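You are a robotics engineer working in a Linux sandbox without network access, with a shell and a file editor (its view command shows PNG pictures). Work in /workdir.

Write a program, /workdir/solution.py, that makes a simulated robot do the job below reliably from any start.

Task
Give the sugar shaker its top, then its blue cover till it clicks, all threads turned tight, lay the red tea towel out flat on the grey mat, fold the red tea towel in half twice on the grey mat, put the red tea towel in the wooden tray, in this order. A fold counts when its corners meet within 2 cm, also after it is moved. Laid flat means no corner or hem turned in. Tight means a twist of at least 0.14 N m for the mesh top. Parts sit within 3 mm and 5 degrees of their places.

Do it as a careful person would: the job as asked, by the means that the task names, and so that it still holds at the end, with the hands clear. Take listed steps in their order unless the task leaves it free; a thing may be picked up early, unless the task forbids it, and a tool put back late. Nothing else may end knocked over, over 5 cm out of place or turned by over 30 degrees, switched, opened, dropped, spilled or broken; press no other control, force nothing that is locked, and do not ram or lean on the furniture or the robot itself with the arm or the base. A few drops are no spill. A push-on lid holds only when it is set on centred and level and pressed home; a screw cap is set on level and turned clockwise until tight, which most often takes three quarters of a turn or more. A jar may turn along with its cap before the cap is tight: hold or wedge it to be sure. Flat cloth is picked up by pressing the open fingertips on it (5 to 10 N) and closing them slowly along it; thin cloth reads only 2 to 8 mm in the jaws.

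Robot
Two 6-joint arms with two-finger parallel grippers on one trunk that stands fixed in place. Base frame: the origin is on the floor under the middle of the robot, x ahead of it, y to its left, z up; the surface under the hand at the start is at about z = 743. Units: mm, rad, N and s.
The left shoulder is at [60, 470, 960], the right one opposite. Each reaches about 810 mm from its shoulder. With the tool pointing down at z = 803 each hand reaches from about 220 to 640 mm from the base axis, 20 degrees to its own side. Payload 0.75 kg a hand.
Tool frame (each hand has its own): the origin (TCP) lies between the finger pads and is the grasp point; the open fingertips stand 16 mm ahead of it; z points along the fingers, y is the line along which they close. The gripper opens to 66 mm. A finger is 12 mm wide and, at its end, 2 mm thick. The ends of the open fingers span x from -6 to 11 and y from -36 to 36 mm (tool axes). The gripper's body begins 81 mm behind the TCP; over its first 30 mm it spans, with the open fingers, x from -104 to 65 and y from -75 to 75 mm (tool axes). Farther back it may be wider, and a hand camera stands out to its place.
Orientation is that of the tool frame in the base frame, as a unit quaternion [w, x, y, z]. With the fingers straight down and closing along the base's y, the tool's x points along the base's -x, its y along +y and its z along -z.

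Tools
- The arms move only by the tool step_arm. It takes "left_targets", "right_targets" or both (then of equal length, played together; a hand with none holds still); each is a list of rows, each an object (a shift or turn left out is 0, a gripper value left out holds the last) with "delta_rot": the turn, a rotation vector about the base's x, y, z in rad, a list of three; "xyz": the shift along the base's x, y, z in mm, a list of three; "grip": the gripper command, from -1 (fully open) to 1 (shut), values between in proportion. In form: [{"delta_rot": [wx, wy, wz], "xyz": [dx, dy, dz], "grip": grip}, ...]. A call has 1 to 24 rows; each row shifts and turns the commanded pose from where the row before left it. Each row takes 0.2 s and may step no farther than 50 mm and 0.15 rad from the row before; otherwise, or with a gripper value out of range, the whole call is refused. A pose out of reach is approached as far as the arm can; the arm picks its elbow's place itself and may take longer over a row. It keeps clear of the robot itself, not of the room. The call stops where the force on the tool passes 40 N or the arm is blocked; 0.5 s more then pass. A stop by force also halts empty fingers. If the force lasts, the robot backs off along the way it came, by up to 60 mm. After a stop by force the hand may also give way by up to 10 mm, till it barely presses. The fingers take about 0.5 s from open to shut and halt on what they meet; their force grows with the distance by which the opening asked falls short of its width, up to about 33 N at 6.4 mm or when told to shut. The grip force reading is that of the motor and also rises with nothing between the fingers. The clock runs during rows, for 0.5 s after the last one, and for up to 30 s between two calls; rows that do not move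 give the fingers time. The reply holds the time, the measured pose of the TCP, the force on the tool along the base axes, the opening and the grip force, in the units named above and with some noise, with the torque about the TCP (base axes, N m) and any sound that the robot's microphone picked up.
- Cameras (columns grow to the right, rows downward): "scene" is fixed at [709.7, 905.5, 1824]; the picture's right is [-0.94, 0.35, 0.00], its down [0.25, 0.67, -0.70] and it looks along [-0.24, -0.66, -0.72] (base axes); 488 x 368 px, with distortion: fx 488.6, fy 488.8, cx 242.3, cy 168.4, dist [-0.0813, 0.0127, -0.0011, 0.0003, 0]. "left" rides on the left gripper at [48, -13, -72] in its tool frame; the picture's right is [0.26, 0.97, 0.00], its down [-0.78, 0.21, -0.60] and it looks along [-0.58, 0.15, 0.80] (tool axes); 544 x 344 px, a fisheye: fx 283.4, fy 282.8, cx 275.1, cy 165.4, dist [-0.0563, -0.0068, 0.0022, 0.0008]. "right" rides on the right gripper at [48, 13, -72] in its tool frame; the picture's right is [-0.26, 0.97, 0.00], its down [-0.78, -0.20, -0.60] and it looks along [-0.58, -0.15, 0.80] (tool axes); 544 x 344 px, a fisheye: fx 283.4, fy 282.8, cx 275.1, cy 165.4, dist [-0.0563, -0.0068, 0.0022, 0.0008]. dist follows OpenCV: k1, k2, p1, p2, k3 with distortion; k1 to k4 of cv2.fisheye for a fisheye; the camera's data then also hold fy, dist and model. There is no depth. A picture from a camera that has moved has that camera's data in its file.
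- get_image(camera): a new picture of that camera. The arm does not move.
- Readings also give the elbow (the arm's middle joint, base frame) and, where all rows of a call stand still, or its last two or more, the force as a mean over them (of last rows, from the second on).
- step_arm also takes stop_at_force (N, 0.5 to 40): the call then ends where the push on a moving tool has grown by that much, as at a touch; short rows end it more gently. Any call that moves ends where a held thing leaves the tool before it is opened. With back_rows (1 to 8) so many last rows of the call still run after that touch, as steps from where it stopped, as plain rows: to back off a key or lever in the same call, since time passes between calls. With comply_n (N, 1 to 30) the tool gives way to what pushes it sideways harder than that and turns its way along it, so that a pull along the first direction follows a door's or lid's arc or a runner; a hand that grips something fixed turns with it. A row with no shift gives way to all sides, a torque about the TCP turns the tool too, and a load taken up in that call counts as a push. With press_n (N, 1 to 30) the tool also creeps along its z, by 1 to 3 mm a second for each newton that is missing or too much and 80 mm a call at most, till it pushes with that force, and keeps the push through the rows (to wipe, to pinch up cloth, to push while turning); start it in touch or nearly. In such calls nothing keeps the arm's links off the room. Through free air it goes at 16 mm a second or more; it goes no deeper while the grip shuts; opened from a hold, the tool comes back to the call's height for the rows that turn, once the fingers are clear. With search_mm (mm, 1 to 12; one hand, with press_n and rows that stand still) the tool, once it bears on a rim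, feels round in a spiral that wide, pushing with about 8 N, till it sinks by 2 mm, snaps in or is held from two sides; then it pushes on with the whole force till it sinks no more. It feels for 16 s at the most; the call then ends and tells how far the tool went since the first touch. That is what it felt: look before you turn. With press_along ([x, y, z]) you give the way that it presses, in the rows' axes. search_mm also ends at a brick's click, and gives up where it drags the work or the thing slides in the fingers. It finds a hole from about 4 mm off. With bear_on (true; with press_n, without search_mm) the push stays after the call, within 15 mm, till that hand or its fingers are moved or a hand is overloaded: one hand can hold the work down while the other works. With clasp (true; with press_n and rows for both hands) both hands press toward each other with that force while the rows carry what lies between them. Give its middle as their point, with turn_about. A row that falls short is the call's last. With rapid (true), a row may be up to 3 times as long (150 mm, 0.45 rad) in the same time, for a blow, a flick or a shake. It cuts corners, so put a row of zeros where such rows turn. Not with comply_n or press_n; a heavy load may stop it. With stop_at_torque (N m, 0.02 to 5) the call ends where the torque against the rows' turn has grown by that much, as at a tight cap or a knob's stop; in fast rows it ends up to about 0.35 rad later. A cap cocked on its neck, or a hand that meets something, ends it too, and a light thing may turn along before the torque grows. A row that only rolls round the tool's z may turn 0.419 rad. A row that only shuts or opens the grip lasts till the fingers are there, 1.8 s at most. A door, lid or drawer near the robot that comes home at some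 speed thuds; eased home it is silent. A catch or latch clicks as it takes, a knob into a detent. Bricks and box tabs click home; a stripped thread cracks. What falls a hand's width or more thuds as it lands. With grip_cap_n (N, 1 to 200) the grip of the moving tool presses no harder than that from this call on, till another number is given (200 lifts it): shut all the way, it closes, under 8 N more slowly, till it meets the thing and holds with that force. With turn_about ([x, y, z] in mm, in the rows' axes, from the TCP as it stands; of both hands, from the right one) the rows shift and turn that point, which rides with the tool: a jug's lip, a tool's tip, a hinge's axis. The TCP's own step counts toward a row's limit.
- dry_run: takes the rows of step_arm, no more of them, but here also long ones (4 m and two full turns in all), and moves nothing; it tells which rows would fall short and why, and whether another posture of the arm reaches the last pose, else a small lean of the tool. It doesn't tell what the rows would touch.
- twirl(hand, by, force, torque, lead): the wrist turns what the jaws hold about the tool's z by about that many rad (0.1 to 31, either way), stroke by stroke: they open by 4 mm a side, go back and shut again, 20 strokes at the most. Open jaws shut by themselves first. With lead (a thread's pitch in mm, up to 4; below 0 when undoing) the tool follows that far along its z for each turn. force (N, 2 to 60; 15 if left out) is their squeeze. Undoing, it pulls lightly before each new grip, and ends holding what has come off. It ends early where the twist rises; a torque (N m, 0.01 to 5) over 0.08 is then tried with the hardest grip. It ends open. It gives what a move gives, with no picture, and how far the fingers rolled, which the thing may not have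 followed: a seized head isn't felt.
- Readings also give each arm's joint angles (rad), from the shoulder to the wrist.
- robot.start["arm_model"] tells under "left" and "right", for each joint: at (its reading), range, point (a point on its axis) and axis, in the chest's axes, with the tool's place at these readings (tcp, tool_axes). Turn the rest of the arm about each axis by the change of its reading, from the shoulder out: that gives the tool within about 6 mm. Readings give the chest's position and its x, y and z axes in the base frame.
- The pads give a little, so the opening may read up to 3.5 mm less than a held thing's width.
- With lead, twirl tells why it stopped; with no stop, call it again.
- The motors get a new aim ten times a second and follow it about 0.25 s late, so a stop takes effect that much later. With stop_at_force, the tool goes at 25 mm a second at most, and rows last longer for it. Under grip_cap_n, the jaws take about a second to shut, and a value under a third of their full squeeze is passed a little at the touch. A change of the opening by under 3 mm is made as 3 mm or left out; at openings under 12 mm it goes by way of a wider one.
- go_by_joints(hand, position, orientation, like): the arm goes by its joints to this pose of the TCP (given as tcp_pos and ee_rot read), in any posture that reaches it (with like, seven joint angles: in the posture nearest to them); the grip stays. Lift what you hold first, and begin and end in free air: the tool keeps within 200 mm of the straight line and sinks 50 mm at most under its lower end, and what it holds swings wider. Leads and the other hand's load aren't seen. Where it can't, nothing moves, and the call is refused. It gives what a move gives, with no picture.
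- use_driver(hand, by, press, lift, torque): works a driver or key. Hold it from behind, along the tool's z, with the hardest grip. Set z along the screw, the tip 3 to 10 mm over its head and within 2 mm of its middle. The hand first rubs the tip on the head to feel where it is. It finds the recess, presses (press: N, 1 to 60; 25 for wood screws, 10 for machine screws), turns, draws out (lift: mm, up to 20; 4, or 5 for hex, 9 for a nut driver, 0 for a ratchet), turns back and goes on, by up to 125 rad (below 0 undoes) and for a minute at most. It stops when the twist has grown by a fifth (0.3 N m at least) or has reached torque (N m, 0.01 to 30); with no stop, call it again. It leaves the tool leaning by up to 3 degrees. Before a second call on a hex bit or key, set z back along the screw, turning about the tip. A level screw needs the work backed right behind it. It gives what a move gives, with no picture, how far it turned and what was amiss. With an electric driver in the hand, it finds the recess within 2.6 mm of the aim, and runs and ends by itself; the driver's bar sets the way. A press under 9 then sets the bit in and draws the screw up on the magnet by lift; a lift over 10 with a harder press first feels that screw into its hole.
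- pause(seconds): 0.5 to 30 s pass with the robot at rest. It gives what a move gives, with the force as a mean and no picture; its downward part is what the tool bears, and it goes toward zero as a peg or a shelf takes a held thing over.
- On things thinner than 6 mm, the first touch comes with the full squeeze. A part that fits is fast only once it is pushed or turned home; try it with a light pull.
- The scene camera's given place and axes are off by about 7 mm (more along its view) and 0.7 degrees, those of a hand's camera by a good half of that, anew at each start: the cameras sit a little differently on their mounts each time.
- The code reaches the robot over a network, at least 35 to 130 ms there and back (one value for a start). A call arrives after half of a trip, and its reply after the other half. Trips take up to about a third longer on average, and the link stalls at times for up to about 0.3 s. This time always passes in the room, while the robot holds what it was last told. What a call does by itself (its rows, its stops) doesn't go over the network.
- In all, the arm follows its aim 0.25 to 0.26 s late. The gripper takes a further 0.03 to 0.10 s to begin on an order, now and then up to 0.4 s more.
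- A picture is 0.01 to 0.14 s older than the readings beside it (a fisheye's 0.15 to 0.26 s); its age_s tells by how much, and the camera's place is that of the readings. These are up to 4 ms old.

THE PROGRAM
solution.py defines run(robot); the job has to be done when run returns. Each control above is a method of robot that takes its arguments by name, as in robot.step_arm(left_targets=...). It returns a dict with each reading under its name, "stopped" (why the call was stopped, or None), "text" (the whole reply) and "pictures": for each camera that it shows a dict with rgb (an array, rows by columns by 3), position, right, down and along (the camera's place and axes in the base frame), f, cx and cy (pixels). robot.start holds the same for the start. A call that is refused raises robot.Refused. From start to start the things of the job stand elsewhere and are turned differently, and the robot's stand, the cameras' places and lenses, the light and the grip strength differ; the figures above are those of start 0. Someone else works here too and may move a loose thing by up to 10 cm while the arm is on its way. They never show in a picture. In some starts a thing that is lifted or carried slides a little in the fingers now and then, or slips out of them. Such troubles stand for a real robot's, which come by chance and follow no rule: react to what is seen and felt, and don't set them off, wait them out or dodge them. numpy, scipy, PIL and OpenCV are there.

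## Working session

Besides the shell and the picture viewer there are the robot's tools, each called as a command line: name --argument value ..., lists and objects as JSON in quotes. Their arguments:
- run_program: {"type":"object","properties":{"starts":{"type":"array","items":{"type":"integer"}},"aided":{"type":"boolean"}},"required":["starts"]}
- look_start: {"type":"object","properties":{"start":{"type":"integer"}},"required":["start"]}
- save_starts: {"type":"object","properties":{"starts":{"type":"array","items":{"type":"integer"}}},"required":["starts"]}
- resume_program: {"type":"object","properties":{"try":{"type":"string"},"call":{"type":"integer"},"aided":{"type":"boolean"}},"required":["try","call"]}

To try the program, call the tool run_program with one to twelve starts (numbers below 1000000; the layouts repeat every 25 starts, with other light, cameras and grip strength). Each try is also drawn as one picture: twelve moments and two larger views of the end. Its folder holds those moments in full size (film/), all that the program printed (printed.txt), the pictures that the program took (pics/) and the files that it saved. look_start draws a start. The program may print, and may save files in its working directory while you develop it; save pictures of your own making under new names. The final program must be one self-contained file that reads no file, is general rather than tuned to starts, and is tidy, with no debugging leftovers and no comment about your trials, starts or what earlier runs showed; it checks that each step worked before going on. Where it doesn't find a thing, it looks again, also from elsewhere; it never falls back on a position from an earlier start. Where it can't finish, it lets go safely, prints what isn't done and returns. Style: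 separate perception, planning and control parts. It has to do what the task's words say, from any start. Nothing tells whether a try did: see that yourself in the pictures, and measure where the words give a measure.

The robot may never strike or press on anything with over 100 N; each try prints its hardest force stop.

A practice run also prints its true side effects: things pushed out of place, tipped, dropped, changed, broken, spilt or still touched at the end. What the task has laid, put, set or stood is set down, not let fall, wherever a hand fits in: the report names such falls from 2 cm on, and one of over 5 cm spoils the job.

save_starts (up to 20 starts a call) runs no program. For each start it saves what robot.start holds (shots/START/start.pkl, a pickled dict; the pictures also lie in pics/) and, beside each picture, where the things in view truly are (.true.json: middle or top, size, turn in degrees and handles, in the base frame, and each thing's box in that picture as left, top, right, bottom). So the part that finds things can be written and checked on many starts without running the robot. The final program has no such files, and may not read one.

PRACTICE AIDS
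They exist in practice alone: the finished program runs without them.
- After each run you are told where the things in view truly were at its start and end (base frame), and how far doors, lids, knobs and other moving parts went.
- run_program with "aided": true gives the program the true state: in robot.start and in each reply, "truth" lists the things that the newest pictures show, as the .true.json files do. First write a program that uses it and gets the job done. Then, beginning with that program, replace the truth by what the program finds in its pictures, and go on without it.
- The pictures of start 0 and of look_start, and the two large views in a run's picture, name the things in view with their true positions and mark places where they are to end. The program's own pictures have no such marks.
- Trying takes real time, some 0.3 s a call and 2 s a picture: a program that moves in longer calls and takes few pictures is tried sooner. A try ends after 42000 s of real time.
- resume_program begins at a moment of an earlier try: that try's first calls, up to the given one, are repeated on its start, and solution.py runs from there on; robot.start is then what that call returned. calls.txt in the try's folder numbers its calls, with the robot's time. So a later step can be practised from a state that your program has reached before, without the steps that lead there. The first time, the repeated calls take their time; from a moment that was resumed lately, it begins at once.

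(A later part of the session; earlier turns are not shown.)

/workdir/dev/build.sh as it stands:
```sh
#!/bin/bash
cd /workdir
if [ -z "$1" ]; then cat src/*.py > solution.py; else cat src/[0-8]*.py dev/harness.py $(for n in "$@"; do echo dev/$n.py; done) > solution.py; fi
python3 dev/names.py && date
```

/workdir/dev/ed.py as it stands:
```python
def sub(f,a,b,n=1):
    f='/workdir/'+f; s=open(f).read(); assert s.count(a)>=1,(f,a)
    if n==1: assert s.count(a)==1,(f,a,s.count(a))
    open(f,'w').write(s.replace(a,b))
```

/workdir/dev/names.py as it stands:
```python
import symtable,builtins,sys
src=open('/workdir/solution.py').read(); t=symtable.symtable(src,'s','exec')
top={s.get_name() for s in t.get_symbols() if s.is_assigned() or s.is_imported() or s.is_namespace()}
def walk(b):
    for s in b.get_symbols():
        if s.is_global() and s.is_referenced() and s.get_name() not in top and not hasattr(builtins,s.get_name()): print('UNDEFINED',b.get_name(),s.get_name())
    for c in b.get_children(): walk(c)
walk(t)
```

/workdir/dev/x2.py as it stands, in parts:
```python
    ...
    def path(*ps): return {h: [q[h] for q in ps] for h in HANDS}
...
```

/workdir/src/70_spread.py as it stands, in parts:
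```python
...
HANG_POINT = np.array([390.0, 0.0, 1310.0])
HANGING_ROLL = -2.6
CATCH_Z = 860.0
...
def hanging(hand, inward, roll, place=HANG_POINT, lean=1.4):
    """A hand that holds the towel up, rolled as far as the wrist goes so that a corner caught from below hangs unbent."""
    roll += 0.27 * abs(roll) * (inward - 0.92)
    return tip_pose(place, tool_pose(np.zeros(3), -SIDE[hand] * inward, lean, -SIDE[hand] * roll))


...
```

```bash
cd /workdir && cat src/74_fold.py src/90_run.py dev/k16.py dev/x9.py dev/full.py dev/harness.py dev/hooks.py dev/hooks2.py
```

```text
# ======================================================================================
# Planning: folding the towel and putting it away
# ======================================================================================

PACKET_SIZE = np.array([136.0, 203.0])
HEM_INSET = 13.0
CREASE_DEPTH = 22.0
SWING_LEAN = 0.5

# The second fold, as legs of angles round the crease's middle (degrees), heights, and reaches beyond its half length.
SWING = (((-90, 60, -3), (-88, 135, -3), (-60, 140, -3), (-25, 130, -3)),
         ((10, 115, -3), (45, 105, -3), (65, 85, 4), (77, 48, 10)))
SWING_END = (90, 10, 18)

# The way of the packet's folded corner in the tray's frame, as legs of places and courses (degrees); the packet trails
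# behind it and so turns along the tray.
SLED = (((-65, 150, 70, -98), (-68, -30, 70, -92)),
        ((-52, -97, 70, -80), (0, -113, 62, -62), (43, -93, 48, -46), (64, -68, 25, -38)))
SLED_END = (75, -56, 8, -34)


def tilted(azimuth, tilt, lean=0.0):
    """A tool's axes that close across the azimuth, lean toward it and are tilted to its left."""
    return turn(tilt * level_direction(azimuth)) @ tool_pose(np.zeros(3), azimuth, lean)[:3, :3]


def gripping(arm, tip, azimuth, tilt=0.0, least_lean=0.0):
    """The tilted pose with the fingertips at a point that leans no more than the reach asks."""
    for lean in np.arange(least_lean, 1.2, 0.05):
        pose = tip_pose(tip, tilted(azimuth, tilt, lean))
        if arm.reaches(pose) and arm.reaches(shifted(pose, 20 * UP)):
            return pose
    raise Failure("the towel lies out of reach")


def release_crease(rig, hand, outward):
    arm = rig.arms[hand]
    rig.hold_still([hand], [grip_for(arm.opening + 12)])
    rig.move({hand: arm.leaned(arm.tip + 70 * UP + 25 * outward, arm.pose)}, speed=80.0)


def fold_lengthwise(rig, corners):
    """Lifts the flat towel by the middles of its short hems and lays it down doubled; the hands keep hold."""
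    place, poses = towel_place(rig), {}
    leans = {"left": 0.0, "right": SWING_LEAN}
    for hand, arm in rig.arms.items():
        far, near = corners[1, hand].tip, corners[-1, hand].tip
        azimuth = heading(far - near) - np.pi / 2
        middle = at_height((far + near) / 2, MAT_Z + 2) + SIDE[hand] * HEM_INSET * level_direction(azimuth)
        poses[hand] = gripping(arm, middle, azimuth, 0.0, leans[hand])
    rig.move({"right": [shifted(tool_pose(poses["right"][:3, 3], azimuth), 120 * UP) for azimuth in (0.0, -np.pi / 2)]})
    if not pinch(rig, poses, 46.0):
        raise Failure("the fingers closed without the towel")
    span = length(rig.arms["left"].tip - rig.arms["right"].tip)
    shift = min(rig.calibration.mat[1] - 25, -110.0) - place[1, 3]

    def station(x, height, tilt=0.0):
        floors = {"left": 0.0, "right": 50.0 * (place[1, 3] + shift < rig.calibration.mat[1] - 60)}
        return {hand: gripping(arm, carry(place, [x, shift + SIDE[hand] * span / 2, max(height, floors[hand])]),
                               heading(-place[:3, 1]), tilt * (hand == "left"), leans[hand]) for hand, arm in rig.arms.items()}

    carry_cloth(rig, through(lifted(rig, HANDS, 58.0), station(25.0, 160.0), station(95.0, 150.0)), HANDS, speed=120.0, rest=3)
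    carry_cloth(rig, through(station(50.0, 118.0), station(5.0, 85.0), station(-35.0, 50.0, 0.2), station(-80.0, 18.0, 0.4)),
                HANDS, speed=100.0)
    rig.settle(station(-100.0, 8.0, 0.4), speed=80.0, tolerance=3.0)


def pin_end(rig, pivot, radius):
    """Holds the strip's left end down by its hem, near its free corners."""
    arm, (across, along) = rig.arms["left"], pivot[:3, :2].T
    expected = carry(pivot, [PACKET_SIZE[0] + 10, radius + HEM_INSET, 0.0])
    corner = ClothMap(look_down(rig, {arm.hand: expected - 30 * across}, 190.0)).corner(expected, -across - along)
    if length(corner.tip - expected[:2]) > 20:
        raise Failure("the first fold did not come out square")
    pose = gripping(arm, at_height(corner.tip, MAT_Z + 6) - 28 * across - 12 * along, heading(-along) - 0.4, 0.0, 0.7)
    rig.move({arm.hand: shifted(pose, 50 * UP)}, grip=SHUT)
    rig.settle({arm.hand: shifted(pose, 12 * UP)}, tolerance=2.0, speed=100.0)
    rig.move({arm.hand: pose}, speed=50.0)
    rig.hold_still([arm.hand], [None] * 3, press_n=4.0, press_along=DOWN, bear_on=True)


def fold_across(rig):
    """Swings the right end of the crease round the crease's middle onto its left end; gives the packet's frame."""
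    arm = rig.arms["right"]
    start, goal = (at_height(rig.arms[hand].tip, MAT_Z) for hand in ("right", "left"))
    pivot = frame((start + goal) / 2, turn((heading(goal - start) - np.pi / 2) * UP))
    pivot = shifted(pivot, -CREASE_DEPTH * pivot[:3, 0])
    radius = length(goal - start) / 2
    release_crease(rig, "left", -pivot[:3, 0])
    pin_end(rig, pivot, radius)

    def station(angle, height, beyond):
        azimuth = heading(pivot[:3, 0]) + np.radians(angle)
        side = np.clip(-(angle + 40) / 45, -1, 1)
        tip = (pivot[:3, 3] + np.sqrt((radius + beyond) ** 2 - height ** 2) * level_direction(azimuth)
               + side * CREASE_DEPTH * level_direction(azimuth + np.pi / 2) + height * UP)
        return {arm.hand: gripping(arm, tip, azimuth, -0.4 * np.clip(angle / 60, 0, 1), SWING_LEAN)}

    for leg in SWING:
        carry_cloth(rig, through(*[station(*point) for point in leg]), [arm.hand], speed=110.0)
    pin = rig.arms["left"].pose
    rig.move({"left": [shifted(pin, 15 * UP + 15 * LEFT), shifted(pin, 50 * UP + 70 * LEFT)]}, speed=100.0)
    rig.settle(station(*SWING_END), tolerance=2.0, speed=50.0)
    release_crease(rig, arm.hand, -pivot[:3, 0])
    retire(rig, ["left"])
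    return pivot @ frame([*PACKET_SIZE / 2, 0.0])


def packet_corners(rig, place):
    """The corners of the twice folded towel, which has to lie square in the given frame."""
    corners = survey(rig, place, {"right": (0, -60)}, {"right": (0, 60)}).corners()
    sides = np.array(sorted(side_lengths(corners), key=np.mean))
    if np.abs(sides - PACKET_SIZE[:, None]).max() > 30:
        raise Failure("the folded towel does not lie square")
    return corners


def find_tray(rig, hint=None):
    """The tray's frame, from close by."""
    hand = "right"
    tray = spot_tray([rig.look("scene")], 5.0) if hint is None else hint
    targets = [] if tray is None else [tray[:3, 3]]
    for target in targets + [np.array([x, -450.0, TABLE_Z]) for x in (420.0, 600.0)]:
        for _ in range(3):
            tray = spot_tray(look_twice(rig, hand, target, 330.0), 3.0)
            if tray is None:
                break
            if length((tray[:3, 3] - target)[:2]) < 45:
                return tray
            target = tray[:3, 3]
    raise Failure("the wooden tray was not found")


def shovel_corner(rig, arm, tip, inward):
    """Pushes one finger under a folded corner and clamps all its layers on that finger."""
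    hand, shares = arm.hand, np.linspace(0, 1, 11)
    openings, poses = 44.0 - 40.0 * shares, []
    for share, opening in zip(shares, openings):
        pose = gripping(arm, at_height(tip, MAT_Z + 1) + (37 * share - 5) * inward, heading(inward) - np.pi / 2, 0.2 + 0.3 * share ** 2)
        poses.append(shifted(pose, opening / 2 * pose[:3, 1]))
    rig.move({hand: shifted(poses[0], 50 * UP)}, grip=grip_for(openings[0]))
    rig.settle({hand: shifted(poses[0], 14 * UP)}, tolerance=2.0, speed=120.0)
    rig.move({hand: poses[0]}, speed=60.0)
    rig.hold_still([hand], [None] * 3, press_n=6.0, press_along=DOWN)
    rows = [{"xyz": (after - before)[:3, 3].tolist(), "delta_rot": turn_vector(after[:3, :3] @ before[:3, :3].T).tolist(),
             "grip": grip_for(opening)} for before, after, opening in zip(poses, poses[1:], openings[1:])]
    press_through(rig, {hand: rows + [{"xyz": [0.0, 0.0, 0.0], "grip": SHUT}] * 2}, 6.0)
    rig.hold_still([hand], [None, None])


def put_in_tray(rig, corners):
    """Takes the packet by its folded corner and draws it over the tray's rim; gives the tray's frame."""
    arm, tray = rig.arms["right"], find_tray(rig)
    tip = corners[-1, "right"].tip
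    shovel_corner(rig, arm, tip, level_direction(heading(corners[1, "left"].tip - tip)))
    if not holds_cloth(arm):
        raise Failure("the fingers did not get the corner of the folded towel")

    def station(x, y, height, course):
        return {arm.hand: arm.leaned(carry(tray, [x, y, height]), tilted(heading(tray[:3, 0]) + np.radians(course + 90), 0.5))}

    carry_cloth(rig, {arm.hand: shifted(arm.pose, 40 * UP - 20 * LEFT)}, [arm.hand], speed=110.0)
    for leg in SLED:
        carry_cloth(rig, through(*[station(*point) for point in leg]), [arm.hand], speed=110.0)
    rig.settle(station(*SLED_END), tolerance=3.0, speed=50.0)
    outward = tray[:3, :3] @ level_direction(np.radians(SLED_END[3]))
    rig.move({arm.hand: shifted(arm.pose, 8 * UP + 4 * outward)}, speed=15.0, grip=grip_for(36.0), rest=1)
    rig.move({arm.hand: [arm.leaned(arm.tip + shift, arm.pose) for shift in (8 * UP + 12 * outward, 80 * UP + 25 * outward)]},
             speed=80.0)
    return tray


def check_tray(rig, tray):
    """Looks whether the packet lies square and within the tray's rim."""
    tray = find_tray(rig, tray)
    corners = packet_corners(rig, tray @ frame(np.zeros(3), turn(np.pi / 2 * UP)))
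    tips = carry(inverse(tray), [at_height(corner.tip, TRAY_FLOOR_Z) for corner in corners.values()])
    if np.any(np.abs(tips[:, :2]) > TRAY_SIZE / 2 + 18) or length(tips[:, :2].mean(0)) > 50:
        raise Failure("the folded towel does not lie within the tray")


def fold_and_store(rig):
    fold_lengthwise(rig, spread_towel(rig))
    corners = packet_corners(rig, fold_across(rig))
    check_tray(rig, put_in_tray(rig, corners))


# ======================================================================================
# The job
# ======================================================================================

def run(robot):
    rig = Rig(robot)
    steps = [("get ready", lambda: persist(rig, lambda count: calibrate(rig), 2)),
             ("give the sugar shaker its top and its cover", lambda: assemble_shaker(rig)),
             ("lay out and fold the red tea towel and put it in the tray",
              lambda: persist(rig, lambda count: fold_and_store(rig), 8, put_towel_down))]
    try:
        while steps:
            steps[0][1]()
            del steps[0]
        retire(rig, HANDS)
    except Failure as failure:
        print("Stopped:", failure)
    for name, _ in steps:
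        print("Not done:", name)
from k4 import *
exec(open('/workdir/dev/k14.py').read().split("SHOW=")[0].split('\n',1)[1]); SHOW=(); Rig.move=clear_move
Rig.look=lambda s,h,**k:types.SimpleNamespace(position=carry(arms[h].pose,rig.calibration.seats[h][:3,3]))
def main():
  for holder in HANDS:
   for roll in (2.5,-2.6):
    for sh in (0.0,1.0,2.0):
        print(holder,roll,sh)
        for h in HANDS: put(h,side_by_side(390,0,1100,240,0.3)[h]); arms[h].hold=CAUGHT; arms[h].opening=3
        hand_over(rig,other(holder),roll); print('   ',arms[holder].joints)
        lib.lowest_tip=lambda c,g:(np.array([390,0,840.]),20.); lib.sheet_heading=lambda *a:sh
        s=catch_lowest_corner(rig,holder,roll,475.); print('   ',arms[holder].joints)
        bring_level(rig,holder,roll,s)
main()
LIMIT = 520
def experiment(robot):
    rig = Rig(robot); calibrate(rig); save_cal(rig)
    persist(rig, lambda count: fold_and_store(rig), 8, put_towel_down)
    retire(rig, HANDS)
LIMIT = 1000
_calibrate = calibrate
def calibrate(rig): _calibrate(rig); save_cal(rig)
for _n in ('move_part', 'screw_on_top', 'click_on_cover', 'assemble_shaker'): hook(_n)
hook('screwing_stroke', lambda r, rig, hand, seat: f"{r[1]} j5 {rig.arms[hand].joints[5]:.2f} M {rig.arms[hand].moment[2]}")
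exec(open('/workdir/src/90_run.py').read().replace('def run(', 'def experiment('))

# ---------------------------------------------------------------- development harness
import pickle, time, traceback, os, sys
np.set_printoptions(precision=1, suppress=True, linewidth=200)
LOOKS = []
LOGF = open('log.txt', 'w')
STATE = {'truth': None, 'calls': 0, 't': 0.0}
def print(*a): note('>> PRINT', *a)
def note(*a):
    LOGF.write(' '.join(map(str, (f"[{STATE['calls']} {STATE['t']:.0f}s]", *a))) + '\n'); LOGF.flush()
def thing(name):
    return [t for t in STATE['truth'] if t['name'] == name][0]
def brief():
    out = []
    for t in STATE['truth'] or []:
        if t['name'] == 'red tea towel':
            out.append(f"towel own {np.array(t['own_corners']).astype(int).tolist()} top {t['top_z']} open {t['lies_open']}")
        elif t['name'] in ('shaker can', 'mesh top', 'blue cover'):
            out.append(f"{t['name'].split()[1]} {np.array(t['centre']).astype(int).tolist()} y{t['yaw']:.0f} t{t['tilt']}")
    return ' | '.join(out)
class Spy:
    def __init__(self, robot):
        self._r = robot; self.start = robot.start; self.Refused = robot.Refused
        STATE['truth'] = robot.start.get('truth')
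    def __getattr__(self, name):
        f = getattr(self._r, name)
        def call(**kw):
            t0 = time.time()
            r = f(**kw)
            STATE['calls'] += 1; STATE['t'] = r.get('time_s', STATE['t'])
            if r.get('truth'):
                old = {t['name']: t for t in STATE['truth'] or []}; old.update({t['name']: t for t in r['truth']}); STATE['truth'] = list(old.values())
            if name != 'get_image':
                extra = [l for l in r['text'].split('\n') if not l.startswith(('time_s', 'left_', 'right_', 'chest', 'left joints', 'right joints'))]
                opts = {k: v for k, v in kw.items() if not k.endswith('targets')}
                hands = [h for h in HANDS if h + '_targets' in kw or kw.get('hand') == h or name == 'pause']
                note('   .', name, opts or '', [len(kw[k]) for k in kw if k.endswith('targets')], f'{time.time()-t0:.1f}s', *[f"{h[0]} p{r[h+'_tcp_pos']} F{r[h+'_wrist_force']} M{r[h+'_moment']} w{r[h+'_grip_width']} g{r[h+'_grasp_force']}" for h in hands if h+'_tcp_pos' in r], *extra, r['stopped'] and 'STOP:' + r['stopped'] or '')
            return r
        return call
def caller():
    f = sys._getframe(2)
    while f.f_code.co_name.startswith('<') or f.f_code.co_name in ('look_down', 'look_twice', 'g'): f = f.f_back
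    return f.f_code.co_name
_look = Rig.look
def _logged_look(self, name, **kw):
    c = _look(self, name, **kw)
    d = copy.copy(c).__dict__.copy(); d['rgb'] = cv2.imencode('.jpg', c.rgb.astype(np.uint8)[..., ::-1], [1, 96, cv2.IMWRITE_JPEG_SAMPLING_FACTOR, cv2.IMWRITE_JPEG_SAMPLING_FACTOR_444])[1]; d['clear'] = cv2.imencode('.png', (c.clear > 0.5).astype(np.uint8))[1]
    LOOKS.append(dict(name=name, cam=d, truth=STATE['truth'], call=STATE['calls'], tag=STATE.get('tag') or caller(), mat=self.calibration.mat.copy(),
                      poses={h: a.pose for h, a in self.arms.items()}, opening={h: a.opening for h, a in self.arms.items()}))
    note('look', len(LOOKS) - 1, name, LOOKS[-1]['tag'], brief())
    return c
Rig.look = _logged_look
def snap(rig, tag, *names):
    STATE['tag'] = tag
    out = [rig.look(n) for n in names]
    STATE['tag'] = ''
    return out
def save_cal(rig):
    c = rig.calibration
    pickle.dump(dict(start={k: v for k, v in rig.robot.start.items() if k != 'pictures'} | {'pictures': {k: dict(v) for k, v in rig.robot.start['pictures'].items()}},
                     offsets=c.offsets, mounts=c.mounts, mat=c.mat), open('cal.pkl', 'wb'))
    note('cal', c.mat, c.offsets['left'] * 1000, c.offsets['right'] * 1000, c.mounts['left'][:3], c.mounts['right'][:3])
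def resumed(robot, folder):
    d = pickle.load(open(f'/workdir/runs/{folder}/cal.pkl', 'rb'))
    robot.start = d['start']; rig = Rig(robot); c = rig.calibration
    c.offsets, c.mounts, c.mat = d['offsets'], d['mounts'], d['mat']
    rig.pause()
    for a in rig.arms.values():
        _, axes, points = a.chain.links(a.joints)
        a.lead = np.clip(-np.array([0.008, 0.0125, 0.009, 0, 0.02, 0]) * np.r_[np.cross(axes[:3], points[4] - points[:3]) @ a.force / 1000, axes[3:] @ a.moment], -0.025, 0.025)
    save_cal(rig)
    return rig
def run(robot):
    try:
        experiment(Spy(robot))
    except BaseException as e:
        note(traceback.format_exc()); sys.stdout.write('EXC ' + repr(e)[:200] + '\n')
    finally:
        pickle.dump(LOOKS, open('looks.pkl', 'wb'))
def variant():
    import re
    return int(re.search(r'start(\d+)', os.getcwd()).group(1))
RIG = []
def to_cal(points):
    m = thing('grey mat'); true = frame(m['top'], turn(np.radians(m['yaw'] + 90) * UP))
    return carry(mat_frame(RIG[-1].calibration.mat) @ inverse(true), points)
_init = Rig.__init__
def _kept(self, robot): _init(self, robot); RIG.append(self)
Rig.__init__ = _kept
def corners():
    return to_cal(np.array(thing('red tea towel')['own_corners'], float))
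def cs(): return corners().astype(int).tolist()
def hook(name, after=None):
    f = globals()[name]
    def g(*a, **k):
        try:
            r = f(*a, **k)
        except Failure as e:
            note('>> <', name, 'FAILED', e); raise
        note('>> <', name, after(r, *a) if after else '')
        return r
    globals()[name] = g
def grips(rig, look=True):
    if look and STATE['truth']: snap(rig, 'truth', 'scene')
    out = []
    for h, a in rig.arms.items():
        if a.opening < 30:
            d = length(corners() - a.tip) if STATE['truth'] else np.zeros(1)
            out.append(f"{h[0]}:w{a.opening} tip{a.tip.astype(int)} c{d.argmin()}@{d.min():.0f}")
    return ' '.join(out)
def run_number():
    import re
    return int(re.search(r'/(\d+)_[^/]*$', os.getcwd()).group(1))
def tell(rig, tag, *cams):
    snap(rig, tag, *(cams or ('scene',)))
    t = thing('red tea towel')
    note('>>', tag, cs(), 'top', t['top_z'], 'open', t['lies_open'], grips(rig, False))
def named_corners():
    c = corners(); m = c.mean(0)
    return {(f, h): int(np.argmax((c - m)[:, 0] * (1 if f == 'far' else -1) + (c - m)[:, 1] * SIDE[h])) for f in ('far', 'near') for h in HANDS}
V = open('/workdir/dev/variant').read().split()
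def spread4():
    c = corners(); return max(length(a - b) for a in c for b in c).round(1)
def pairs():
    c = corners(); return (c[0] - c[1]).round().tolist(), (c[3] - c[2]).round().tolist()
def sides():
    c = corners(); return length(c - np.roll(c, -1, 0)).round().astype(int).tolist()
def finger_pose(point, axes, opening):
    s = -np.sign(axes[2, 1]) or 1.0
    return frame(np.asarray(point, float) - axes[:3, :3] @ (TIP + [0, s * opening / 2, 0]), axes[:3, :3])
hook("pinch", lambda r, rig, poses, *a: f"{r} aim {[carry(p, TIP).astype(int) for p in poses.values()]} lean {[round(float(np.arccos(-p[2,2])),2) for p in poses.values()]} {grips(rig)}")
hook('catch_lowest_corner', lambda r, rig, *a: f"span {r:.0f} {grips(rig)}")
hook('stretch_diagonal')
hook('lay_by_hem', lambda r, rig, end: end)
def ctext(c): return [(k.tip.round().astype(int).tolist(), round(float(k.bluntness))) for k in c.values()]
def truth_line():
    if not STATE['truth']: return ''
    t = thing('red tea towel'); return f"TRUE {cs()} {sides()} top {t['top_z']} open {t['lies_open']} spread {spread4()}"
_corners = ClothMap.corners
def _logged_corners(self):
    c = _corners(self)
    place, miss = fit_rectangle(c, TOWEL_SIZE)
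    extra = f"miss {miss:.0f} dent {self.dent(place, TOWEL_SIZE):.0f}" if self.share > 0.7 else ''
    note('>> SURVEY', extra, [round(float(k.bluntness)) for k in c.values()], [x.round().tolist() for x in side_lengths(c)], truth_line()); return c
ClothMap.corners = _logged_corners
hook('flaps', lambda r, cam, *a: f"{ {h: round(float(v), 2) for h, v in r[1].items()} }")
hook('smooth_towel', lambda r, *a: 'FLAT' if r else 'gave up')
hook('fold_lengthwise', lambda r, rig, *a: (STATE['truth'] and snap(rig, 'strip', 'scene'), 'STRIP ' + truth_line())[1])
hook('pin_end', lambda r, rig, *a: (STATE['truth'] and snap(rig, 'pin', 'left'), str(rig.arms['left'].tip.round()) + truth_line())[1])
hook('shovel_corner', lambda r, rig, *a: (STATE['truth'] and snap(rig, 'shovel', 'right'), f"w{rig.arms['right'].opening} " + truth_line())[1])
hook('find_tray', lambda r, rig, *a: f"{r[:2, 3]} {np.degrees(heading(r[:3, 0])):.0f}" + (f" true {to_cal(np.array(thing('wooden tray')['centre'], float))[:2]} {thing('wooden tray')['yaw'] + 90:.0f}" if STATE['truth'] else ''))
hook('check_tray', lambda *a: 'DONE')
hook('put_towel_down')
_note = Rig.note
def _limited(self, reply):
    if STATE['t'] > LIMIT: raise KeyboardInterrupt('time')
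    return _note(self, reply)
Rig.note = _limited
```

```bash
cd /workdir && python3 - <<'E'
import sys; sys.path.insert(0,'dev')
from ed import sub
sub('src/70_spread.py','HANGING_ROLL = -2.6','HANGING_ROLL = -2.4')
sub('src/70_spread.py','    roll += 0.27 * abs(roll) * (inward - 0.92)\n','    roll *= 1 - 0.3 * (inward - 0.92)\n')
E
sed -i 's/for roll in (2.5,-2.6)/for roll in (HANGING_ROLL,)/' dev/k16.py; cat dev/lib.py | head -20; cd dev; timeout 500 python3 k16.py 2>&1 | cut -c1-170 | head -70
```

```text
import glob,os
_src=''.join(open(f).read() for f in sorted(glob.glob('/workdir/src/[0-8]*.py')))
exec(compile(_src,'lib','exec'))
import pickle,json,time,sys
from mont import mont
np.set_printoptions(precision=2,suppress=True,linewidth=200)
def bgr(a): return np.clip(a[...,::-1],0,255).astype(np.uint8).copy()
def looks(run):
    L=pickle.load(open(f'/workdir/runs/{run}/looks.pkl','rb'))
    for l in L:
        c=Camera.__new__(Camera); c.__dict__.update(l['cam'])
        if c.rgb.ndim<3: c.rgb=cv2.imdecode(c.rgb,1)[...,::-1]; c.clear=cv2.imdecode(c.clear,0)
        c.rgb=c.rgb.astype(np.float32); c.clear=c.clear.astype(np.float32); l['cam']=c
        l['T']={t['name']:t for t in l['truth'] or []}
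        if 'red tea towel' in l['T'] and 'grey mat' in l['T']:
            m=l['T']['grey mat']; true=frame(m['top'],turn(np.radians(m['yaw']+90)*UP)); l['to_cal']=mat_frame(l['mat'])@inverse(true)
            l['corners']=carry(l['to_cal'],np.array(l['T']['red tea towel']['own_corners']))
    return L
def label(im,t):
    cv2.putText(im,t,(4,14),0,0.5,(0,0,0),3); cv2.putText(im,t,(4,14),0,0.5,(0,255,255),1); return im
left -2.4 0.0
    [ 0.69  0.22  0.98  1.06  0.96 -2.96]
    [ 0.82  0.09  1.17  0.71  0.62 -2.87]
left -2.4 1.0
    [ 0.69  0.22  0.98  1.06  0.96 -2.96]
    [ 0.64  0.35  0.8   1.15  1.16 -2.88]
left -2.4 2.0
    [ 0.69  0.22  0.98  1.06  0.96 -2.96]
    [ 1.21  0.2   1.03 -1.02  0.89 -1.77]
right -2.4 0.0
    [ 0.69  0.23  0.98  1.06  0.95 -2.96]
    [ 0.82  0.09  1.17  0.71  0.62 -2.87]
right -2.4 1.0
    [ 0.69  0.23  0.98  1.06  0.95 -2.96]
    [ 1.18  0.16  1.08 -0.95  0.8  -1.77]
right -2.4 2.0
    [ 0.69  0.23  0.98  1.06  0.95 -2.96]
    [ 1.3   0.45  0.63 -1.2   1.27 -1.95]
```

```bash
cd /workdir && dev/build.sh hooks hooks2 x9 && cat dev/facestat.py dev/b.sh dev/g.sh
```

```text
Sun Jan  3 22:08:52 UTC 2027
import re,glob,sys,numpy as np
out=[]
for f in sorted(sum([glob.glob(f'/workdir/runs/{r}_*/log.txt') for r in sys.argv[1:]],[])):
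    C=[];last=None;fl=[];first=None;S=[]
    for l in open(f):
        m=re.search(r'towel own (\[\[.*?\]\])',l)
        if m:
            last=np.array(eval(m.group(1)))
            if 'sightings' in l and first is None: first=last
        if 'catch_lowest_corner span' in l: C.append(last); S.append(first); first=None
        if 'Setback' in l and C: break
        m=re.search(r"flaps (\{.*\})",l)
        if m and '>>' in l:
            fl.append(eval(m.group(1)))
            if len(fl)==2: break
    if len(C)!=2 or not fl: continue
    k='A' if fl[-1]['left']>fl[-1]['right'] else 'B'
    def d(c,i): return f"c1{(c[1]-c[i])[:2]} c3{(c[3]-c[i])[:2]}"
    def ang(c): v=(c[1]-c[3]); return int(np.degrees(np.arctan2(v[1],v[0])))
    def az(c,i): v=c[i]-(c[0]+c[2])/2; return f"{int(np.degrees(np.arctan2(v[1],v[0])))%360:3d}/{int(np.hypot(*v[:2])):3d}"
    out.append(f"{k} {f.split('/')[-2]:13s} 1st: {ang(S[0]):4d} -> {ang(C[0]):4d} {d(C[0],0):28s} 2nd first look c1 {az(S[1],1)} c3 {az(S[1],3)}  catch c1 {az(C[1],1)} c3 {az(C[1],3)}")
print('\n'.join(sorted(out)))
#!/bin/bash
# brief log: b.sh run starts...
r=$1; shift
for s in "$@"; do echo "== $s"; /workdir/dev/g.sh ${r}_start$s '>>|STOP' 600 | grep -vE "note\(|lay_diagonal|flaps|put_towel_down|FAILED" | sed -E 's/>> //; s/< //; s/catch_lowest_corner/catch/; s/aim .*lean \[[^]]*\] //; s/tip\[[^]]*\] //g; s/TRUE \[\[.*\]\] \[/[/; s/step_arm .*STOP:stopped in row [0-9]+/STOP/; s/PRINT Setback: /!! /; s/, /,/g; s/^\[([0-9]+) [0-9]+s\]/\1/' | cut -c1-${W:-130}; done
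#!/bin/bash
# g.sh run pattern
cd /workdir; grep -E "${2:->>|closed|capped|Error|STOP|reach|FAIL}" runs/$1/log.txt | sed 's/np.float64//g; s/array//g; s/\.0\b//g' | cut -c1-${3:-260}
```

run_program --starts '[139,140,141,142,143,144,145,146,147,148,149,150]' --aided true

```text
start 139: the program ran to its end; ended at 315 s after 193 calls; force stops 0; side effects: none; picture: runs/063_start139/film.png
truly, at the start (base frame, mm): shaker can middle [638.0, -397.0, 781.0], turned -61.0 degrees; mesh top middle [623.0, -489.0, 750.0], turned -87.0 degrees; blue cover middle [679.0, 137.0, 746.0], turned -98.0 degrees; red tea towel middle [428.0, 341.0, 762.0], its own corners [[390.0, 316.0, 742.0], [424.0, 228.0, 741.0], [496.0, 242.0, 770.0], [512.0, 443.0, 741.0]], 26% lying open; grey mat top [443.0, -60.0, 743.0], turned -90.0 degrees; linen tray top [405.0, -459.0, 745.0], turned -96.0 degrees; wooden tray middle [405.0, -459.0, 752.0], turned -96.0 degrees
truly, at the end (base frame, mm): shaker can middle [638.0, -397.0, 781.0], turned -61.0 degrees; mesh top middle [623.0, -489.0, 750.0], turned -87.0 degrees; blue cover middle [679.0, 137.0, 746.0], turned -98.0 degrees; red tea towel middle [420.0, -460.0, 750.0], its own corners [[360.0, -367.0, 749.0], [406.0, -400.0, 750.0], [340.0, -370.0, 747.0], [343.0, -370.0, 746.0]], 27% lying open; grey mat top [443.0, -60.0, 743.0], turned -90.0 degrees; linen tray top [405.0, -459.0, 745.0], turned -96.0 degrees; wooden tray middle [405.0, -459.0, 752.0], turned -96.0 degrees

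start 140: the program ran to its end; ended at 347 s after 202 calls; force stops 0; side effects: none; picture: runs/063_start140/film.png
truly, at the start (base frame, mm): shaker can middle [699.0, -345.0, 781.0], turned -62.0 degrees; mesh top middle [674.0, -456.0, 750.0], turned -102.0 degrees; blue cover middle [594.0, 268.0, 746.0], turned -63.0 degrees; red tea towel middle [428.0, 341.0, 762.0], its own corners [[390.0, 315.0, 742.0], [424.0, 227.0, 741.0], [496.0, 242.0, 770.0], [512.0, 443.0, 741.0]], 26% lying open; grey mat top [443.0, -60.0, 743.0], turned -90.0 degrees; linen tray top [419.0, -444.0, 745.0], turned -93.0 degrees; tea towel middle [68.0, 948.0, 913.0], its own corners [[-46.0, 781.0, 911.0], [-41.0, 783.0, 913.0], [-42.0, 790.0, 914.0], [-42.0, 794.0, 916.0]], 26% lying open; wooden tray middle [419.0, -444.0, 752.0], turned -93.0 degrees
truly, at the end (base frame, mm): shaker can middle [699.0, -345.0, 781.0], turned -62.0 degrees; mesh top middle [674.0, -456.0, 750.0], turned -102.0 degrees; blue cover middle [594.0, 268.0, 746.0], turned -63.0 degrees; red tea towel middle [438.0, -444.0, 749.0], its own corners [[365.0, -351.0, 751.0], [361.0, -349.0, 749.0], [362.0, -359.0, 748.0], [362.0, -358.0, 746.0]], 26% lying open; grey mat top [443.0, -60.0, 743.0], turned -90.0 degrees; linen tray top [422.0, -445.0, 745.0], turned -93.0 degrees; wooden tray middle [422.0, -445.0, 752.0], turned -93.0 degrees

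start 141: the program ran to its end; ended at 306 s after 188 calls; force stops 0; side effects: none; picture: runs/063_start141/film.png
truly, at the start (base frame, mm): shaker can middle [717.0, -352.0, 781.0], turned -85.0 degrees; mesh top middle [639.0, -351.0, 750.0], turned -95.0 degrees; blue cover middle [575.0, 277.0, 746.0], turned -89.0 degrees; red tea towel middle [428.0, 341.0, 762.0], its own corners [[390.0, 315.0, 742.0], [424.0, 227.0, 741.0], [496.0, 242.0, 770.0], [512.0, 443.0, 741.0]], 26% lying open; grey mat top [443.0, -60.0, 743.0], turned -90.0 degrees; linen tray top [414.0, -444.0, 745.0], turned -85.0 degrees; tea towel middle [68.0, 948.0, 913.0], its own corners [[-46.0, 781.0, 911.0], [-41.0, 783.0, 913.0], [-42.0, 790.0, 914.0], [-42.0, 794.0, 916.0]], 26% lying open; wooden tray middle [414.0, -444.0, 752.0], turned -85.0 degrees
truly, at the end (base frame, mm): shaker can middle [717.0, -352.0, 781.0], turned -85.0 degrees; mesh top middle [639.0, -351.0, 750.0], turned -95.0 degrees; blue cover middle [575.0, 277.0, 746.0], turned -89.0 degrees; red tea towel middle [419.0, -444.0, 749.0], its own corners [[327.0, -380.0, 754.0], [329.0, -380.0, 749.0], [317.0, -380.0, 748.0], [320.0, -381.0, 746.0]], 26% lying open; grey mat top [443.0, -60.0, 743.0], turned -90.0 degrees; linen tray top [417.0, -446.0, 745.0], turned -85.0 degrees; wooden tray middle [417.0, -446.0, 752.0], turned -85.0 degrees

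start 142: the program ran to its end; ended at 426 s after 260 calls; force stops 0; side effects: none; picture: runs/063_start142/film.png
truly, at the start (base frame, mm): shaker can middle [686.0, -259.0, 781.0], turned -70.0 degrees; mesh top middle [601.0, -469.0, 750.0], turned -103.0 degrees; blue cover middle [678.0, 161.0, 746.0], turned -104.0 degrees; red tea towel middle [428.0, 341.0, 762.0], its own corners [[390.0, 315.0, 742.0], [424.0, 227.0, 741.0], [496.0, 242.0, 770.0], [512.0, 443.0, 741.0]], 26% lying open; grey mat top [443.0, -60.0, 743.0], turned -90.0 degrees; linen tray top [408.0, -430.0, 745.0], turned -90.0 degrees; tea towel middle [68.0, 948.0, 913.0], its own corners [[-46.0, 781.0, 911.0], [-41.0, 783.0, 913.0], [-42.0, 790.0, 914.0], [-42.0, 794.0, 916.0]], 26% lying open; wooden tray middle [408.0, -430.0, 752.0], turned -90.0 degrees
truly, at the end (base frame, mm): shaker can middle [686.0, -259.0, 781.0], turned -70.0 degrees; mesh top middle [601.0, -469.0, 750.0], turned -103.0 degrees; blue cover middle [678.0, 161.0, 746.0], turned -104.0 degrees; red tea towel middle [402.0, -442.0, 749.0], its own corners [[304.0, -385.0, 754.0], [306.0, -384.0, 755.0], [296.0, -382.0, 746.0], [296.0, -386.0, 747.0]], 26% lying open; grey mat top [443.0, -60.0, 743.0], turned -90.0 degrees; linen tray top [409.0, -430.0, 745.0], turned -90.0 degrees; wooden tray middle [409.0, -430.0, 752.0], turned -90.0 degrees

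start 143: the program ran to its end; ended at 444 s after 295 calls; force stops 0; side effects: none; picture: runs/063_start143/film.png
truly, at the start (base frame, mm): shaker can middle [714.0, -275.0, 781.0], turned -123.0 degrees; mesh top middle [622.0, -385.0, 750.0], turned -88.0 degrees; blue cover middle [656.0, 218.0, 746.0], turned -59.0 degrees; red tea towel middle [428.0, 341.0, 762.0], its own corners [[390.0, 315.0, 742.0], [424.0, 227.0, 741.0], [496.0, 242.0, 770.0], [512.0, 443.0, 741.0]], 26% lying open; grey mat top [443.0, -60.0, 743.0], turned -90.0 degrees; linen tray top [409.0, -445.0, 745.0], turned -93.0 degrees; wooden tray middle [409.0, -445.0, 752.0], turned -93.0 degrees
truly, at the end (base frame, mm): shaker can middle [714.0, -275.0, 781.0], turned -123.0 degrees; mesh top middle [622.0, -385.0, 750.0], turned -88.0 degrees; blue cover middle [656.0, 218.0, 746.0], turned -59.0 degrees; red tea towel middle [419.0, -449.0, 749.0], its own corners [[323.0, -380.0, 751.0], [330.0, -382.0, 755.0], [323.0, -373.0, 746.0], [324.0, -376.0, 749.0]], 26% lying open; grey mat top [443.0, -60.0, 743.0], turned -90.0 degrees; linen tray top [409.0, -445.0, 745.0], turned -93.0 degrees; wooden tray middle [409.0, -445.0, 752.0], turned -93.0 degrees

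start 144: the program ran to its end; ended at 303 s after 182 calls; force stops 0; side effects: none; picture: runs/063_start144/film.png
truly, at the start (base frame, mm): shaker can middle [636.0, -298.0, 781.0], turned -121.0 degrees; mesh top middle [736.0, -350.0, 750.0], turned -62.0 degrees; blue cover middle [707.0, 240.0, 746.0], turned -79.0 degrees; red tea towel middle [428.0, 441.0, 762.0], its own corners [[390.0, 415.0, 742.0], [424.0, 327.0, 741.0], [496.0, 342.0, 770.0], [512.0, 543.0, 741.0]], 26% lying open; grey mat top [443.0, 40.0, 743.0], turned -90.0 degrees; linen tray top [423.0, -376.0, 745.0], turned -89.0 degrees; tea towel middle [68.0, 1048.0, 913.0], its own corners [[-46.0, 881.0, 911.0], [-41.0, 883.0, 913.0], [-42.0, 890.0, 914.0], [-42.0, 894.0, 916.0]], 26% lying open
truly, at the end (base frame, mm): shaker can middle [636.0, -298.0, 781.0], turned -121.0 degrees; mesh top middle [736.0, -350.0, 750.0], turned -62.0 degrees; blue cover middle [707.0, 240.0, 746.0], turned -79.0 degrees; red tea towel middle [409.0, -388.0, 750.0], its own corners [[308.0, -332.0, 749.0], [316.0, -329.0, 752.0], [298.0, -336.0, 746.0], [300.0, -336.0, 748.0]], 26% lying open; grey mat top [443.0, 40.0, 743.0], turned -90.0 degrees; linen tray top [423.0, -376.0, 745.0], turned -89.0 degrees; wooden tray middle [423.0, -376.0, 752.0], turned -89.0 degrees

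start 145: the program ran to its end; ended at 304 s after 188 calls; force stops 0; side effects: none; picture: runs/063_start145/film.png
truly, at the start (base frame, mm): shaker can middle [713.0, -286.0, 781.0], turned -63.0 degrees; mesh top middle [676.0, -445.0, 750.0], turned -63.0 degrees; blue cover middle [566.0, 233.0, 746.0], turned -100.0 degrees; red tea towel middle [428.0, 341.0, 762.0], its own corners [[390.0, 315.0, 742.0], [424.0, 227.0, 741.0], [496.0, 242.0, 770.0], [512.0, 443.0, 741.0]], 26% lying open; grey mat top [443.0, -60.0, 743.0], turned -90.0 degrees; linen tray top [418.0, -440.0, 745.0], turned -91.0 degrees; wooden tray middle [418.0, -440.0, 752.0], turned -91.0 degrees
truly, at the end (base frame, mm): shaker can middle [713.0, -286.0, 781.0], turned -63.0 degrees; mesh top middle [676.0, -445.0, 750.0], turned -63.0 degrees; blue cover middle [566.0, 233.0, 746.0], turned -100.0 degrees; red tea towel middle [426.0, -434.0, 750.0], its own corners [[359.0, -347.0, 751.0], [353.0, -345.0, 749.0], [337.0, -353.0, 748.0], [338.0, -351.0, 746.0]], 26% lying open; grey mat top [443.0, -60.0, 743.0], turned -90.0 degrees; linen tray top [421.0, -441.0, 745.0], turned -91.0 degrees; wooden tray middle [421.0, -441.0, 752.0], turned -91.0 degrees

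start 146: the program ran to its end; ended at 317 s after 202 calls; force stops 0; side effects: none; picture: runs/063_start146/film.png
truly, at the start (base frame, mm): shaker can middle [643.0, -390.0, 781.0], turned -58.0 degrees; mesh top middle [677.0, -487.0, 750.0], turned -103.0 degrees; blue cover middle [694.0, 235.0, 746.0], turned -61.0 degrees; red tea towel middle [428.0, 341.0, 762.0], its own corners [[390.0, 315.0, 742.0], [424.0, 227.0, 741.0], [496.0, 242.0, 770.0], [512.0, 443.0, 741.0]], 26% lying open; grey mat top [443.0, -60.0, 743.0], turned -90.0 degrees; linen tray top [408.0, -450.0, 745.0], turned -99.0 degrees; wooden tray middle [408.0, -450.0, 752.0], turned -99.0 degrees
truly, at the end (base frame, mm): shaker can middle [643.0, -390.0, 781.0], turned -58.0 degrees; mesh top middle [677.0, -487.0, 750.0], turned -103.0 degrees; blue cover middle [694.0, 235.0, 746.0], turned -61.0 degrees; red tea towel middle [421.0, -448.0, 749.0], its own corners [[357.0, -359.0, 750.0], [360.0, -362.0, 752.0], [339.0, -350.0, 746.0], [340.0, -350.0, 748.0]], 27% lying open; grey mat top [443.0, -60.0, 743.0], turned -90.0 degrees; linen tray top [408.0, -450.0, 745.0], turned -99.0 degrees; wooden tray middle [408.0, -450.0, 752.0], turned -99.0 degrees

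start 147: the program ran to its end; ended at 315 s after 196 calls; force stops 0; side effects: none; picture: runs/063_start147/film.png
truly, at the start (base frame, mm): shaker can middle [729.0, -315.0, 781.0], turned -100.0 degrees; mesh top middle [608.0, -394.0, 750.0], turned -77.0 degrees; blue cover middle [681.0, 227.0, 746.0], turned -100.0 degrees; red tea towel middle [428.0, 341.0, 762.0], its own corners [[390.0, 315.0, 742.0], [424.0, 227.0, 741.0], [496.0, 242.0, 770.0], [512.0, 443.0, 741.0]], 26% lying open; grey mat top [443.0, -60.0, 743.0], turned -90.0 degrees; linen tray top [409.0, -454.0, 745.0], turned -86.0 degrees; tea towel middle [68.0, 948.0, 913.0], its own corners [[-46.0, 781.0, 911.0], [-41.0, 783.0, 913.0], [-42.0, 790.0, 914.0], [-42.0, 794.0, 916.0]], 26% lying open; wooden tray middle [409.0, -454.0, 752.0], turned -86.0 degrees
truly, at the end (base frame, mm): shaker can middle [729.0, -315.0, 781.0], turned -100.0 degrees; mesh top middle [608.0, -394.0, 750.0], turned -77.0 degrees; blue cover middle [681.0, 227.0, 746.0], turned -100.0 degrees; red tea towel middle [415.0, -458.0, 748.0], its own corners [[317.0, -400.0, 753.0], [314.0, -401.0, 752.0], [309.0, -405.0, 750.0], [309.0, -400.0, 746.0]], 26% lying open; grey mat top [443.0, -60.0, 743.0], turned -90.0 degrees; linen tray top [412.0, -455.0, 745.0], turned -86.0 degrees; wooden tray middle [412.0, -455.0, 752.0], turned -86.0 degrees

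start 148: the program ran to its end; ended at 369 s after 226 calls; force stops 0; side effects: none; picture: runs/063_start148/film.png
truly, at the start (base frame, mm): shaker can middle [667.0, -305.0, 781.0], turned -79.0 degrees; mesh top middle [659.0, -408.0, 750.0], turned -77.0 degrees; blue cover middle [691.0, 242.0, 746.0], turned -72.0 degrees; red tea towel middle [428.0, 441.0, 762.0], its own corners [[390.0, 415.0, 742.0], [424.0, 327.0, 741.0], [496.0, 342.0, 770.0], [512.0, 543.0, 741.0]], 26% lying open; grey mat top [443.0, 40.0, 743.0], turned -90.0 degrees; linen tray top [419.0, -369.0, 745.0], turned -87.0 degrees; tea towel middle [68.0, 1048.0, 913.0], its own corners [[-46.0, 881.0, 911.0], [-41.0, 883.0, 913.0], [-42.0, 890.0, 914.0], [-42.0, 894.0, 916.0]], 26% lying open; wooden tray middle [419.0, -369.0, 752.0], turned -87.0 degrees
truly, at the end (base frame, mm): shaker can middle [667.0, -305.0, 781.0], turned -79.0 degrees; mesh top middle [659.0, -408.0, 750.0], turned -77.0 degrees; blue cover middle [691.0, 242.0, 746.0], turned -72.0 degrees; red tea towel middle [440.0, -362.0, 749.0], its own corners [[345.0, -286.0, 750.0], [350.0, -284.0, 751.0], [354.0, -289.0, 746.0], [354.0, -288.0, 748.0]], 26% lying open; grey mat top [443.0, 40.0, 743.0], turned -90.0 degrees; linen tray top [419.0, -369.0, 745.0], turned -87.0 degrees; wooden tray middle [419.0, -369.0, 752.0], turned -87.0 degrees

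start 149: the program ran to its end; ended at 521 s after 322 calls; force stops 0; side effects: red towel is still touched; picture: runs/063_start149/film.png
truly, at the start (base frame, mm): shaker can middle [735.0, -231.0, 781.0], turned -65.0 degrees; mesh top middle [631.0, -424.0, 750.0], turned -67.0 degrees; blue cover middle [731.0, 278.0, 746.0], turned -120.0 degrees; red tea towel middle [428.0, 441.0, 762.0], its own corners [[390.0, 416.0, 742.0], [424.0, 328.0, 741.0], [496.0, 342.0, 770.0], [512.0, 543.0, 741.0]], 26% lying open; grey mat top [443.0, 40.0, 743.0], turned -90.0 degrees; linen tray top [415.0, -365.0, 745.0], turned -85.0 degrees; tea towel middle [68.0, 1048.0, 913.0], its own corners [[-46.0, 881.0, 911.0], [-41.0, 883.0, 913.0], [-43.0, 890.0, 914.0], [-42.0, 894.0, 916.0]], 26% lying open; wooden tray middle [415.0, -365.0, 752.0], turned -85.0 degrees
truly, at the end (base frame, mm): shaker can middle [735.0, -231.0, 781.0], turned -65.0 degrees; mesh top middle [631.0, -424.0, 750.0], turned -67.0 degrees; blue cover middle [731.0, 278.0, 746.0], turned -120.0 degrees; red tea towel middle [380.0, -115.0, 752.0], its own corners [[369.0, -283.0, 746.0], [429.0, -311.0, 746.0], [448.0, 89.0, 746.0], [446.0, 87.0, 744.0]], 47% lying open; grey mat top [443.0, 40.0, 743.0], turned -90.0 degrees; linen tray top [415.0, -365.0, 745.0], turned -85.0 degrees; wooden tray middle [415.0, -365.0, 752.0], turned -85.0 degrees
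EXC KeyboardInterrupt('time')

start 150: the program ran to its end; ended at 295 s after 185 calls; force stops 0; side effects: none; picture: runs/063_start150/film.png
truly, at the start (base frame, mm): shaker can middle [610.0, -385.0, 781.0], turned -101.0 degrees; mesh top middle [704.0, -457.0, 750.0], turned -82.0 degrees; blue cover middle [725.0, 241.0, 746.0], turned -55.0 degrees; red tea towel middle [428.0, 341.0, 762.0], its own corners [[390.0, 315.0, 742.0], [424.0, 227.0, 741.0], [496.0, 242.0, 770.0], [512.0, 443.0, 741.0]], 26% lying open; grey mat top [443.0, -60.0, 743.0], turned -90.0 degrees; linen tray top [399.0, -454.0, 745.0], turned -86.0 degrees; tea towel middle [68.0, 948.0, 913.0], its own corners [[-46.0, 781.0, 911.0], [-41.0, 783.0, 913.0], [-42.0, 790.0, 914.0], [-42.0, 794.0, 916.0]], 26% lying open; wooden tray middle [399.0, -454.0, 752.0], turned -86.0 degrees
truly, at the end (base frame, mm): shaker can middle [610.0, -385.0, 781.0], turned -101.0 degrees; mesh top middle [704.0, -457.0, 750.0], turned -82.0 degrees; blue cover middle [725.0, 241.0, 746.0], turned -55.0 degrees; red tea towel middle [407.0, -470.0, 751.0], its own corners [[300.0, -434.0, 754.0], [312.0, -430.0, 760.0], [296.0, -414.0, 748.0], [299.0, -412.0, 749.0]], 26% lying open; grey mat top [443.0, -60.0, 743.0], turned -90.0 degrees; linen tray top [399.0, -454.0, 745.0], turned -86.0 degrees; wooden tray middle [399.0, -454.0, 752.0], turned -86.0 degrees
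```

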